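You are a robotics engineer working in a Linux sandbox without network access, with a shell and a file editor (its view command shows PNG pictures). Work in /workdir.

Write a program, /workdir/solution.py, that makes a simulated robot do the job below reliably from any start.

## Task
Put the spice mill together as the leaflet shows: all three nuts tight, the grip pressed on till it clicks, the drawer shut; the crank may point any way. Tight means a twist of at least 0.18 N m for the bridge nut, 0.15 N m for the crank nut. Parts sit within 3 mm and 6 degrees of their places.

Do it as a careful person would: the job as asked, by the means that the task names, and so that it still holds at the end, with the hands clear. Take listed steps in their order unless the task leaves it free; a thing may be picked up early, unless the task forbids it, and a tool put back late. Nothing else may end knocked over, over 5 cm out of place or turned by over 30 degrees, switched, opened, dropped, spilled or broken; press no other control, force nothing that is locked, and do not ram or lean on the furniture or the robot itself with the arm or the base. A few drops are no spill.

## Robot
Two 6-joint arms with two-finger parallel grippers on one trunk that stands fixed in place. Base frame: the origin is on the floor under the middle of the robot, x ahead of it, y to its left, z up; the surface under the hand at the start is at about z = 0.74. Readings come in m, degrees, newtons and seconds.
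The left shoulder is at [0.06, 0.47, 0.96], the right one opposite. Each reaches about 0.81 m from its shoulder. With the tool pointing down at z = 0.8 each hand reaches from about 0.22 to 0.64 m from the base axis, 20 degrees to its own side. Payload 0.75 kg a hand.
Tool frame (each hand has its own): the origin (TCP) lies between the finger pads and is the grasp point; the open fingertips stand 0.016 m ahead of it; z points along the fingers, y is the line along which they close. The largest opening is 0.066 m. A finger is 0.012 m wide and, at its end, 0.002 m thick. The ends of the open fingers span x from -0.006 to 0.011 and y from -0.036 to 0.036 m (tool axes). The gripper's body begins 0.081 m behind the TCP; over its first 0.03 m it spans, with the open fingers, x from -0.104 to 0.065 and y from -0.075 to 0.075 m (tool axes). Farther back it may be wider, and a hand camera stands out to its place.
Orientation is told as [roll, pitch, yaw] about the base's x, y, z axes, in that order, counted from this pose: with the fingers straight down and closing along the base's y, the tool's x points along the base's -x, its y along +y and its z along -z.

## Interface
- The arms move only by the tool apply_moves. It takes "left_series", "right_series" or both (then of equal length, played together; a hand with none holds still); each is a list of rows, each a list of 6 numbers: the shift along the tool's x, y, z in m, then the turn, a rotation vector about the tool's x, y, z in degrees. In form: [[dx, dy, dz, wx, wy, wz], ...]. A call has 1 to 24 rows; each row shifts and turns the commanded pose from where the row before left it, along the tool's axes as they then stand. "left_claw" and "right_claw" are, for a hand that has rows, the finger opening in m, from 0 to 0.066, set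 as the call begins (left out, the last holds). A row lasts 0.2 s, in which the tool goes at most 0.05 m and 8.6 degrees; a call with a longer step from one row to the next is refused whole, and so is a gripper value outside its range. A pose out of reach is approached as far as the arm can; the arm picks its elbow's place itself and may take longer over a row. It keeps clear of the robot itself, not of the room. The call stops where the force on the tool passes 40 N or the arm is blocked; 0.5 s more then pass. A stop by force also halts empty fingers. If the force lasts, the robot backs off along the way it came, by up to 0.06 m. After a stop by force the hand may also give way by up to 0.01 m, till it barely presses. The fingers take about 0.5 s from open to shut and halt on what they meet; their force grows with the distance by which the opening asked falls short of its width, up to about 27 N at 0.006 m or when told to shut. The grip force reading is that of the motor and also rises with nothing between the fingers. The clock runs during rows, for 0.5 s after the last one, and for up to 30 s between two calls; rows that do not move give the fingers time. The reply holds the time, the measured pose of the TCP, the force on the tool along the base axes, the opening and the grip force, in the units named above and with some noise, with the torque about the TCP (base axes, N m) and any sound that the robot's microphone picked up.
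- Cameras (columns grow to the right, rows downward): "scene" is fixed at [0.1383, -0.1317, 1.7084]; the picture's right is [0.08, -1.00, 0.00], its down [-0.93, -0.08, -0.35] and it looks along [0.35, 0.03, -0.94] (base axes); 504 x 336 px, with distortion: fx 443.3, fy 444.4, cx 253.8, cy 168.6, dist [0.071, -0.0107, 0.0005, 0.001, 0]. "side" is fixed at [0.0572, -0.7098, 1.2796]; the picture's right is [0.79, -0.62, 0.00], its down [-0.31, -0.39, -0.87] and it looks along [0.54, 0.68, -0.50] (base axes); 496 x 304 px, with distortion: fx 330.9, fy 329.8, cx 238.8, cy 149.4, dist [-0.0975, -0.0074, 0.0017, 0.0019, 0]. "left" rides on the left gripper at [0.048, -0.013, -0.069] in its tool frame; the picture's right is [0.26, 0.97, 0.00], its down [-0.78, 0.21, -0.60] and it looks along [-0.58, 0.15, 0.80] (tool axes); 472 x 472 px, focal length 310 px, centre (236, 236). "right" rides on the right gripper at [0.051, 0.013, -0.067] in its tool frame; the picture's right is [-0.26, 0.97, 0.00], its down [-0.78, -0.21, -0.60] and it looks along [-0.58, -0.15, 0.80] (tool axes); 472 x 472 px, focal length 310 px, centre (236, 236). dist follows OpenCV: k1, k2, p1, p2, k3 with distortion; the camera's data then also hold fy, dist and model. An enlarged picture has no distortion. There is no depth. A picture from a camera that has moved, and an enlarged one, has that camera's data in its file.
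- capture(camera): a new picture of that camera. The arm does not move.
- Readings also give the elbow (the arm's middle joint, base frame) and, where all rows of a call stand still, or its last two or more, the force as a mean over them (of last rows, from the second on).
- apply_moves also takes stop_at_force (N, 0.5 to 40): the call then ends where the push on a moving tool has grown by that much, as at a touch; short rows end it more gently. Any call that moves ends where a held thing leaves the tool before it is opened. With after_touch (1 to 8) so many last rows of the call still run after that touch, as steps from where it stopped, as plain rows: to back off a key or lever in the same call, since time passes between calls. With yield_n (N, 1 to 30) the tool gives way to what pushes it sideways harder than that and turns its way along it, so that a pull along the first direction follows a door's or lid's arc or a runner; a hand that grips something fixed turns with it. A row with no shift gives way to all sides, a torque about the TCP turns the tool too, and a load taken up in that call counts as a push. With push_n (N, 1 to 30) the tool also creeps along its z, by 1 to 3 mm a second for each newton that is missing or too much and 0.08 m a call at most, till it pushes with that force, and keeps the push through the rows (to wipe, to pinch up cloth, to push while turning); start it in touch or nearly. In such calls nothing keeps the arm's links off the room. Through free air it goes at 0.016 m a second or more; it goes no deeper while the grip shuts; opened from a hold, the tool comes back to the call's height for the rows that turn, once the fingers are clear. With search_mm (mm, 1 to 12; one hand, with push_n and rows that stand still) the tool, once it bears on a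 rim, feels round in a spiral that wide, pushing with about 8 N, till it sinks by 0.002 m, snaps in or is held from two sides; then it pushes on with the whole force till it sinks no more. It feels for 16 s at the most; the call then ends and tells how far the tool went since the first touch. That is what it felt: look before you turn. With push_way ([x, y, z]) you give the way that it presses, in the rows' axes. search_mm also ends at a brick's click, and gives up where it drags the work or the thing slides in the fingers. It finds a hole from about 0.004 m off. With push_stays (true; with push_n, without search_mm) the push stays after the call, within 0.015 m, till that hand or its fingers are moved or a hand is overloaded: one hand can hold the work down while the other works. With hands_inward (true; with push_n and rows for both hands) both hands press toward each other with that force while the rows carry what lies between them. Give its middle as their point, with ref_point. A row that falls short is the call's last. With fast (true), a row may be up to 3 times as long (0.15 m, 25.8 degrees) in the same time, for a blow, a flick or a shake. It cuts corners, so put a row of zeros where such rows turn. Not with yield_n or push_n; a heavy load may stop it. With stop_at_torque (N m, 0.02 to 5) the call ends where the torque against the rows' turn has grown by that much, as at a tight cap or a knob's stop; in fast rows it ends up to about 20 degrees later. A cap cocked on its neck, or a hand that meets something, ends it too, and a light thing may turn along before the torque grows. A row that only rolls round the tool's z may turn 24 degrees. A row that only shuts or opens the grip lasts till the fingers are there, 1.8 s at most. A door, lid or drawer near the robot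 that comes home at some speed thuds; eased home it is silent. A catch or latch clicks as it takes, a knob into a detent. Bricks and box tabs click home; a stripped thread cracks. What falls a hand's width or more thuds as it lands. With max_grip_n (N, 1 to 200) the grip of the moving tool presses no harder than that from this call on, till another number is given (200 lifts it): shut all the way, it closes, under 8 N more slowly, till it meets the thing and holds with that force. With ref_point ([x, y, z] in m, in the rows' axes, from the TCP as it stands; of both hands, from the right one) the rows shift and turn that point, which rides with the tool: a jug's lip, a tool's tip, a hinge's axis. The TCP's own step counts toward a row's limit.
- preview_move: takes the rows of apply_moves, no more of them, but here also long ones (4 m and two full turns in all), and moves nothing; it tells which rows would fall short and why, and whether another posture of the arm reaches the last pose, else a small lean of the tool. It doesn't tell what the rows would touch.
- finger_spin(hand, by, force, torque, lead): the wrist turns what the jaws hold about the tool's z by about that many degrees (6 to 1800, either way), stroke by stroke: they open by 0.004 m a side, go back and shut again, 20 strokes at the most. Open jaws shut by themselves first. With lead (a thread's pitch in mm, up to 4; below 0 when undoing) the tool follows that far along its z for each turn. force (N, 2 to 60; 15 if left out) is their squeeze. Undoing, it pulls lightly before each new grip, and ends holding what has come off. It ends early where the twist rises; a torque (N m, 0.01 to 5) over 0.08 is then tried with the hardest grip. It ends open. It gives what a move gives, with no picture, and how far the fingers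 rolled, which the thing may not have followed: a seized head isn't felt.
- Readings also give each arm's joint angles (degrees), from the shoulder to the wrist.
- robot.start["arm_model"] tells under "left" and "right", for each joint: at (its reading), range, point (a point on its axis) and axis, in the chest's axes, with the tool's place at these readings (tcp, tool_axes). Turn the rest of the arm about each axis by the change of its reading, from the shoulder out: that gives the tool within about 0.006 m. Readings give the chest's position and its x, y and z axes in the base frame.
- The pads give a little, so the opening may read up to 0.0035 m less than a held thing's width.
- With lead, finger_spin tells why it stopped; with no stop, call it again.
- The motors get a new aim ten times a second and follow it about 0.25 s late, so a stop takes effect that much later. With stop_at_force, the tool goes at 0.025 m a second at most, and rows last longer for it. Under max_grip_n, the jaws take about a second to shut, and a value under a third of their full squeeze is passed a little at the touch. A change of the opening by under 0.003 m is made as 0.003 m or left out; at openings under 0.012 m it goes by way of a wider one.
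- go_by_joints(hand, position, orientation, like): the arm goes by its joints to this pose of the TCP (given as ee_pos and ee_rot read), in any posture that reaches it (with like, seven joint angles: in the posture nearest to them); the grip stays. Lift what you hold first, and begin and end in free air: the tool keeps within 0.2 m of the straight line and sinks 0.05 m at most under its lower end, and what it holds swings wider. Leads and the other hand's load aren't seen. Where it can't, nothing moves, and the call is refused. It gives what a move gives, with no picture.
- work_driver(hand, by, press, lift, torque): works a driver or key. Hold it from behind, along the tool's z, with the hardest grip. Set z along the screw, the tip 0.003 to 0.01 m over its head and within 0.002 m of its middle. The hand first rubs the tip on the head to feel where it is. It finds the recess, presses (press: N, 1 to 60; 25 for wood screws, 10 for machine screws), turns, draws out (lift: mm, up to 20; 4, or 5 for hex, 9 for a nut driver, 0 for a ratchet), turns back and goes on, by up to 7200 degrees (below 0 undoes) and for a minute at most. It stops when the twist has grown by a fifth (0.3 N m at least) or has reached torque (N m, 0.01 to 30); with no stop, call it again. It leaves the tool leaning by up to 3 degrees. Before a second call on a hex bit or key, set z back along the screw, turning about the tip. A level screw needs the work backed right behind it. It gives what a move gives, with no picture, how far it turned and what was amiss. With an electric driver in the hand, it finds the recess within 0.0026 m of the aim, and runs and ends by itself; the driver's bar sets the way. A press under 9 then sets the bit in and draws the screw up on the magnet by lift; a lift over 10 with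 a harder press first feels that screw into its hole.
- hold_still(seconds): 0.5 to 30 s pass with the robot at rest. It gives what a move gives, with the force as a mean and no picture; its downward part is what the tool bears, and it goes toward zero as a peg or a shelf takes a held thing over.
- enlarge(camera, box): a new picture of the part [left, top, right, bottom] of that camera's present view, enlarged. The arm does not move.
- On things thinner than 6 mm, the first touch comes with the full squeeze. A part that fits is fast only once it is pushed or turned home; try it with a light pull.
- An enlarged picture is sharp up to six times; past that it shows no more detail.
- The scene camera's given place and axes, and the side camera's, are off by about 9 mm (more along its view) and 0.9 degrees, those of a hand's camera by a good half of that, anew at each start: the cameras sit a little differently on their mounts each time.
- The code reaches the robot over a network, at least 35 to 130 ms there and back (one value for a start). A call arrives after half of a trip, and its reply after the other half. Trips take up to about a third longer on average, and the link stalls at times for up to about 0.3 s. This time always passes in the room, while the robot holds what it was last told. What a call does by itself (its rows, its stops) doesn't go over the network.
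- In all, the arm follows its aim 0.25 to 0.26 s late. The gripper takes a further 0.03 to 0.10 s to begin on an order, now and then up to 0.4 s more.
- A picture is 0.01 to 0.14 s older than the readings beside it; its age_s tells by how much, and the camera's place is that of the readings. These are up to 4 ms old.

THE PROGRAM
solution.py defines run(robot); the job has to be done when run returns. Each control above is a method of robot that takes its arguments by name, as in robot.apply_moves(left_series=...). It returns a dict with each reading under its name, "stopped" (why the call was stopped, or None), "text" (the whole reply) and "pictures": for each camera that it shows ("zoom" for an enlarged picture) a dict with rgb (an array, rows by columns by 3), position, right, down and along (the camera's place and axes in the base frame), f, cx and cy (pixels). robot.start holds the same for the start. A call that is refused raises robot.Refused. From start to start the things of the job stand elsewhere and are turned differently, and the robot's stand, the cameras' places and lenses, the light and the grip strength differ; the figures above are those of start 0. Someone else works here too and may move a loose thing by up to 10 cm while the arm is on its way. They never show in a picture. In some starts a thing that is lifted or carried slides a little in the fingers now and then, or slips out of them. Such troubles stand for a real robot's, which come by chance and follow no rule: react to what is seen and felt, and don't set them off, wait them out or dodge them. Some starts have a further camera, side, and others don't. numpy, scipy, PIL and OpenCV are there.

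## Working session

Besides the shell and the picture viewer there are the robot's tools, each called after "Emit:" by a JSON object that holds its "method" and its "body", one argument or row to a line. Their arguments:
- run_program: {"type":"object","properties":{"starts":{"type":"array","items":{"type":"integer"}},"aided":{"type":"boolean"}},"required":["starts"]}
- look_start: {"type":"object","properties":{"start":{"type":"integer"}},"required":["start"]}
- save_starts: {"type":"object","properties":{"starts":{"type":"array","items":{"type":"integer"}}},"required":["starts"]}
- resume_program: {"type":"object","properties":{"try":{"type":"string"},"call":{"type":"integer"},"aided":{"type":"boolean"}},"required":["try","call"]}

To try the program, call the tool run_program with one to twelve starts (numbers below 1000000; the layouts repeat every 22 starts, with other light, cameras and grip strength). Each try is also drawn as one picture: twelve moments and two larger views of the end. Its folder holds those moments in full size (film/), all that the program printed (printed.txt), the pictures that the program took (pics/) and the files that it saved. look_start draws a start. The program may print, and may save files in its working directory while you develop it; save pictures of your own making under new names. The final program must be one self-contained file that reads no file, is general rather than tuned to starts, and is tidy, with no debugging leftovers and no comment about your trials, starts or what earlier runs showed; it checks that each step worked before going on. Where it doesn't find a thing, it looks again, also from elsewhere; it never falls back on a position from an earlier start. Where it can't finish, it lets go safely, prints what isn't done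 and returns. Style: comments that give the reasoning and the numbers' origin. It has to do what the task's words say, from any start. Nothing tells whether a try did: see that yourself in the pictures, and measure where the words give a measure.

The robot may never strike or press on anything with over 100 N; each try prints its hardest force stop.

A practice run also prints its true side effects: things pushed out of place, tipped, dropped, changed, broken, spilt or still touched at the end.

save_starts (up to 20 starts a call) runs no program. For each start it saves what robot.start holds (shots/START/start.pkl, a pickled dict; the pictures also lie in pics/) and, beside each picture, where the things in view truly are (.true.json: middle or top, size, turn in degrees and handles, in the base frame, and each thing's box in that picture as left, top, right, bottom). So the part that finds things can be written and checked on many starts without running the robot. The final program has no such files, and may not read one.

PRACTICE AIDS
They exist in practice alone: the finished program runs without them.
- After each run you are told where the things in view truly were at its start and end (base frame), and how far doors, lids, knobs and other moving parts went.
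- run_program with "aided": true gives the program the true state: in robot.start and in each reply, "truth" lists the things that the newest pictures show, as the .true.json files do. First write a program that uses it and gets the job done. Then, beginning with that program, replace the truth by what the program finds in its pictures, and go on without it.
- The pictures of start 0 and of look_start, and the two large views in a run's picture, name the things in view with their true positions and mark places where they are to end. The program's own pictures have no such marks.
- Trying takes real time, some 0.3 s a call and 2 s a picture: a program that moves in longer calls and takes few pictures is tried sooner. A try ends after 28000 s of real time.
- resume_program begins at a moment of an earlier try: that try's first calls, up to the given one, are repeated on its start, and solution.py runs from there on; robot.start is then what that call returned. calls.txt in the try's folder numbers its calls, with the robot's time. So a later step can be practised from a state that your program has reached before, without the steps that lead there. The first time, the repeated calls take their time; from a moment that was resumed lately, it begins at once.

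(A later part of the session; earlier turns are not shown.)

Emit:
{"method": "resume_program", "body": {
  "try": "034_start9",
  "call": 1193,
  "aided": true
}}

```text
start 9: the program ran to its end; ended at 1870 s after 46 calls; force stops 0; side effects: mill knob is still touched; picture: runs/035_start9/film.png
truly, at the start (base frame, m): spice drawer middle [0.352, 0.106, 0.756], turned 100.0 degrees; burr spindle middle [0.499, 0.277, 0.805], turned -103.0 degrees; ring burr middle [0.298, 0.246, 0.753], turned -163.0 degrees; copper hopper middle [0.479, 0.4, 0.757], turned -138.0 degrees; mill bridge middle [0.352, -0.193, 0.747], turned 40.0 degrees; mill crank middle [0.503, -0.181, 0.752], turned 138.0 degrees; bridge nut middle [0.427, -0.095, 0.748], turned -69.0 degrees; bridge nut middle [0.268, -0.071, 0.748], turned 22.0 degrees; crank nut middle [0.507, -0.082, 0.749], turned -9.0 degrees; crank grip middle [0.291, 0.023, 0.752], turned -125.0 degrees; spindle block middle [0.499, 0.277, 0.749], turned -103.0 degrees
truly, at the end (base frame, m): spice drawer middle [0.352, 0.106, 0.756], turned 100.0 degrees; burr spindle middle [0.536, 0.08, 0.846], turned 66.0 degrees; copper hopper middle [0.536, 0.081, 0.831], turned 159.0 degrees; mill bridge middle [0.537, 0.08, 0.855], turned 89.0 degrees; mill crank middle [0.503, 0.072, 0.896], turned -167.0 degrees; bridge nut middle [0.537, 0.032, 0.87], turned 29.0 degrees; crank nut middle [0.535, 0.08, 0.905], turned -179.0 degrees; crank grip middle [0.467, 0.064, 0.909], turned 101.0 degrees; spindle block middle [0.492, 0.279, 0.749], turned -103.0 degrees; leaflet middle [0.777, 0.001, 0.873], turned -74.0 degrees; cacao vial middle [0.527, -0.62, 0.784], turned -69.0 degrees
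 [-0.22  2.13  0.03 -0.35 -0.08  0.23] 0 [-2.9  1.2  0.2]
    aimed [1.57 0.48 1.39 0.07 0.16 0.39]
    sink [ 0.24  0.26 13.47  0.1  -0.05  0.19] 0.1 [ 1.4 -0.3 -0.4]
    sink [ 0.02  0.04 13.48 -0.19 -0.46 -0.11] 3.1 [0.1 0.1 0.9]
    sink [-0.35  0.21 12.08 -0.07 -0.19 -0.02] 4.7 [-1.   0.8  1.2]
    sink [-0.14  0.11  9.81 -0.22 -0.02 -0.07] 5.4 [0.1 0.3 1.1]
    sink [-0.09  0.37  7.59 -0.13 -0.06 -0.04] 6.2 [ 0.8 -0.6  0.5]
    sink [ 0.3   0.42  3.98 -0.06 -0.16 -0.13] 5.6 [0.3 0.3 0.3]
    sink [-0.01  0.17  1.57 -0.06 -0.16 -0.2 ] 6.2 [ 0.5 -0.2  0.3]
    sink [ 0.29 -0.03  0.07 -0.19 -0.23 -0.1 ] 6.8 [ 0.5 -0.5  1.8]
LEFT 0.0718882234873206
   see 1220 grip 0.97 n208 d [ 0.01  0.04 -0.    0.06  0.   -0.09]
part at [ 0.8  -0.07  0.83  0.17 -0.08 -0.32]
   TRUTH mill crank [-33.77  -7.33 156.  ] yaw -169.0 {'tilt': 1}
   TRUTH crank grip [-69.77 -14.33 171.  ] yaw 101.0 {}
CHECKPOINT grip_on call 1222 t 1857.0 wall 69
[ 0.66 -1.74 -0.17 -0.84 -0.37  0.05] [ 1.1 -0.2  5.4]
   TRUTH mill crank [-33.77  -8.33 156.  ] yaw -167.0 {'tilt': 1}
   TRUTH crank grip [-68.77 -16.33 171.  ] yaw 101.0 {}
[ 1.09 -2.88 -0.55 -1.15 -0.35  0.34] [ 1.1  0.3 12.1]
   TRUTH mill crank [-33.77  -9.33 156.  ] yaw -166.0 {'tilt': 1}
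   TRUTH crank grip [-68.77 -17.33 170.  ] yaw 101.0 {'tilt': 1}
[ 1.05 -2.79 -0.64 -1.34 -0.53  0.2 ] [-0.2 -0.6 15. ]
   TRUTH mill crank [-33.77  -9.33 156.  ] yaw -166.0 {'tilt': 1}
   TRUTH crank grip [-68.77 -17.33 170.  ] yaw 101.0 {'tilt': 1}
   ! 1229 {'heard': 'snap'}
[ 1.08 -2.6  -1.64 -1.34 -0.54  0.21] [ 0.6  0.  16.8]
   TRUTH mill crank [-33.77  -9.33 156.  ] yaw -166.0 {'tilt': 1}
   TRUTH crank grip [-68.77 -17.33 169.  ] yaw 101.0 {'tilt': 1}
[ 0.86 -2.53 -1.84 -1.28 -0.64 -0.01] [ 0.   0.  19.5]
   TRUTH mill crank [-33.77  -8.33 156.  ] yaw -166.0 {'tilt': 1}
   TRUTH crank grip [-68.77 -17.33 169.  ] yaw 101.0 {'tilt': 1}
[ 0.77 -2.34 -1.94 -1.31 -0.69 -0.02] [ 1.9 -2.2 22.8]
   TRUTH mill crank [-33.77  -8.33 156.  ] yaw -167.0 {'tilt': 1}
   TRUTH crank grip [-69.77 -17.33 169.  ] yaw 101.0 {'tilt': 1}
[ 0.76 -2.24 -2.15 -1.21 -0.47  0.14] [ 1.8 -1.8 25.4]
   TRUTH mill crank [-33.77  -8.33 156.  ] yaw -167.0 {'tilt': 1}
   TRUTH crank grip [-69.77 -17.33 169.  ] yaw 101.0 {'tilt': 1}
[ 0.53 -1.65 -2.44 -1.1  -0.22  0.11] [-2.1 -0.1 27.8]
   TRUTH mill crank [-33.77  -8.33 156.  ] yaw -167.0 {'tilt': 1}
   TRUTH crank grip [-69.77 -16.33 169.  ] yaw 101.0 {'tilt': 1}
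taken
CHECKPOINT pressed call 1239 t 1870.2 wall 106
```

```bash
cd /workdir; cat dev/x2.py dev/x3.py dev/x4.py | cut -c1-260; python - <<'E'
import json,glob
for f in sorted(glob.glob('/workdir/runs/01[5-9]_start9/printed.txt')):
    print(f); print(''.join(l for l in open(f) if l.startswith(('PLAN','LEFT','part at','   TRUTH','TROUBLE')))[:1500])
E
```

```text
Job=Handler
def run(robot):
    c=restore(robot,'/workdir/runs/014_start9/ck_cal.pkl')
    get=lambda k:[t for t in c.things if t.kind==k][0]
    def put(kind,seat,rise,entry,hover=8):
        t=get(kind); t0=time.time(); carry=c.plan(t,[seat@turn(2,a) for a in spins(kind)],rise); arm=carry.arm
        print('PLAN',kind,arm.side,round(carry.cost,2),180-slant(carry.grasp.pose),to_vector(carry.goal),time.time()-t0)
        for a in c.arms:
            if a is not arm: c.park(a)
        c.pick(t,carry)
        tool=lambda h,mill=np.eye(4): mill@shift(z=h)@carry.goal@inv(arm.held[1])
        c.travel(arm,tool(rise+20)); arm.line(tool(rise+6),6)
        mill=c.see_mill(arm); c.see_held(arm); mill=np.eye(4) if mill is None else mill
        arm.settle(tool(rise,mill),0.5,2)
        if rise>entry+hover:
            n=int((rise-entry-hover)/15)+1
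            for h in np.linspace(rise,entry+hover,n+1)[1:]: arm.line(tool(h,mill),4)
        m=c.see_mill(arm); c.see_held(arm); mill=mill if m is None else m
        arm.settle(tool(entry+3,mill),0.3,1.5)
        left,lag=c.sink(arm,tool(0,mill),entry-2); print('LEFT',left,lag)
        c.see_held(arm); print('part at',to_vector(inv(mill)@arm.pose@arm.held[1]))
        c.let_go(arm,lag,min(carry.grasp.opening,carry.grasp.width+10)); snap(arm,kind); truth(c,kind); t.pose=carry.goal
        save(c,kind)
    put('spindle',shift(z=RECESS),30,11)
    put('ring',shift(z=RECESS),115,19)
    put('hopper',shift(z=TOP),104,15)
def run(robot):
    c=restore(robot,'/workdir/runs/014_start9/ck_cal.pkl'); arm=c.arms[0]; log=[]
    P=lean((0,0,260),heading(-arm.shoulder),35); c.travel(arm,shift(z=15)@P); arm.line(P)
    C=[arm.reading.copy()]; P0=C[0].copy()
    def cmd(Ms,tag,**k):
        rows=[]
        for M in Ms:
            r=to_vector(inv(C[0])@M); C[0]=M; rows.append([float(v) for v in (*r[:3]/1e3,*r[3:])])
        arm.take(c.robot.apply_moves(left_series=rows,**k)); log.append((tag,inverse(Ms[-1],'left'),arm.joints,arm.force,arm.torque,arm.reading,arm.reply['t'],Ms[-1]))
    def down(d,n,tag,still=0,**k):
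        cmd([shift(z=-d*(i+1)/n)@C[0] for i in range(n)]+[shift(z=-d)@C[0]]*still,tag,**k)
    for i in range(8): down(0.01,1,'tiny')
    for i in range(8): down(0.3,1,'0.3x1')
    for i in range(8): down(1,1,'1x1')
    for i in range(8): down(1,5,'1x5')
    for i in range(8): down(2,1,'2x1s',3)
    for i in range(8): down(2,10,'2x10')
    for i in range(8): down(2,2,'2stop',stop_at_force=20)
    for i in range(8): down(4,24,'4x24')
    pickle.dump(log,open('hyst.pkl','wb'))
def again(f,*a):
    try: return f(*a)
    except Trouble as e: print('TROUBLE',e); return f(*a)
def run(robot):
    c=restore(robot,'/workdir/runs/015_start9/ck_hopper.pkl'); c.__class__=Job
    get=lambda k:[t for t in c.things if t.kind==k][0]
    for t in c.things: t.loose=t.kind not in('mill','spindle','ring','hopper')
    get('spindle').pose=shift(z=58); get('ring').pose=shift(z=58); get('hopper').pose=shift(z=74)
    c.things.append(Thing('leaflet',shift(-3,0,-4.3)@pickle.load(open('/workdir/dev/leaf.pkl','rb'))[9]))
    seat=shift(z=108)@turn(2,90)
    hold=again(c.fetch,'bridge',[shift(z=1)@seat@turn(2,a) for a in (0,180)],(0,0,61)); arm=hold.arm; hold.pose=shift(z=-1)@hold.pose; t=arm.held[0]
    save(c,'bridge_held')
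    left,lag,seen=c.insert(hold,c.mill,(55.5,34,22),1.5,True); print('LEFT',left,lag)
    c.see_held(arm); print('part at',to_vector(inv(seen)@arm.pose@arm.held[1]))
    c.let_go(arm,34,lag); snap(arm,'bridge'); truth(c,'bridge','spindle'); t.pose=hold.pose; t.loose=False
    save(c,'bridge')
    seat=shift(0,48,122)
    hold=again(c.fetch,'nut',[seat@turn(2,a) for a in spins('nut')],(0,0,20)); arm=hold.arm
    left,lag,seen=c.insert(hold,c.mill,(8,),5); print('LEFT',left,lag)
    c.see_held(arm); print('part at',to_vector(inv(seen)@arm.pose@arm.held[1])); truth(c,'nut'); c.seen=seen
    save(c,'nut_on')
/workdir/runs/015_start9/printed.txt
PLAN spindle left 0.22 20.0 [  0.   0.  62.   0.   0. -45.] 0.6063590049743652
LEFT 6.663372845179282 9.95203110934964
part at [  1.6   -2.5   69.19  -0.22   0.6  -45.45]
   TRUTH burr spindle [  0.23  -0.33 105.  ] size [ 26.  26. 117.] yaw -123.0 {'tilt': 0, 'foot_top_z': [0.787, 0.904]}
PLAN ring left inf 10.000000000000028 [ 0.  0. 62.  0.  0.  0.] 0.8960976600646973
LEFT 11.37393936610107 9.787975780492285
part at [ 2.32 -2.8  73.79 -0.78 -1.36  0.69]
   TRUTH ring burr [ 0.23 -0.33 71.  ] size [42. 42. 26.] yaw -57.0 {'tilt': 0, 'foot_top_z': [0.798, 0.824]}
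PLAN hopper left 0.59 14.0 [  0.    0.   73.5  -0.   -0.  -90. ] 1.7167809009552002
LEFT 14.322481787559937 9.721796362070833
part at [  2.55  -2.96  87.93   0.14  -0.8  -90.77]
   TRUTH copper hopper [-0.77 -0.33 91.  ] size [68. 68. 34.] yaw 159.0 {'tilt': 0, 'foot_top_z': [0.814, 0.848]}

/workdir/runs/016_start9/printed.txt

/workdir/runs/017_start9/printed.txt

/workdir/runs/018_start9/printed.txt
PLAN bridge [('right', np.float64(0.0), np.float64(0.3), array([-1.56,  0.  , 20.86]), 10, array([-190., -240.,    0.,    0.,    0.,  100.])), ('left', np.float64(0.9), np.float64(1.2), array([-18.5 ,   0.  ,  19.79]), 30, array([  0.,   0., 109.,  -0.,  -0., -90.]))]

/workdir/runs/019_start9/printed.txt
PLAN bridge right 0.0 0.3 [-1.56  0.   20.86] 10 [-190. -240.    0.    0.    0.  100.] left 0.9 1.2 [-18.5    0.    19.79] 30 [  0.   0. 109.  -0.  -0. -90.]
TROUBLE the bridge is not where it was
PLAN bridge right 0.6 0.3 [-1.56  0.   20.86] 10 [-190. -240.    0.    0.    0.  100.] left 0.9 1.2 [-18.5    0.    19.79] 30 [  0.   0. 109.  -0.  -0. -90.]
LEFT -1.1260928109208947 2.6925357638247505
part at [  0.41  -0.7  108.53   0.28  -0.04 -90.45]
   TRUTH burr spindle [  0.23  -0.33 105.  ] size [ 26.  26. 117.] yaw -123.0 {'tilt': 0, 'foot_top_z': [0.787, 0.904]}
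   TRUTH mill bridge [  0.23  -1.33 115.  ] size [120.  24.  14.] yaw 90.0 {'tilt': 0, 'foot_top_z': [0.848, 0.862]}
PLAN nut left 0.6 0.9 [-4.5   0.   18.79] 30 [  0.  48. 122.   0.   0. -80.]
LEFT 0.5824771441286032 2.526880742103657
part at [  0.24  47.23 128.16   0.04  -0.24 -80.44]
   TRUTH bridge nut [ -0.77  50.67 138.  ] size [26. 26. 16.] yaw -90.0 {'tilt': 0, 'foot_top_z': [0.87, 0.886]}
   TRUTH bridge nut [-268.77 -151.33    8.  ] size [26. 26. 16.] yaw 22.0 {'tilt': 0, 'foot_top_z': [0.74, 0.756]}
```

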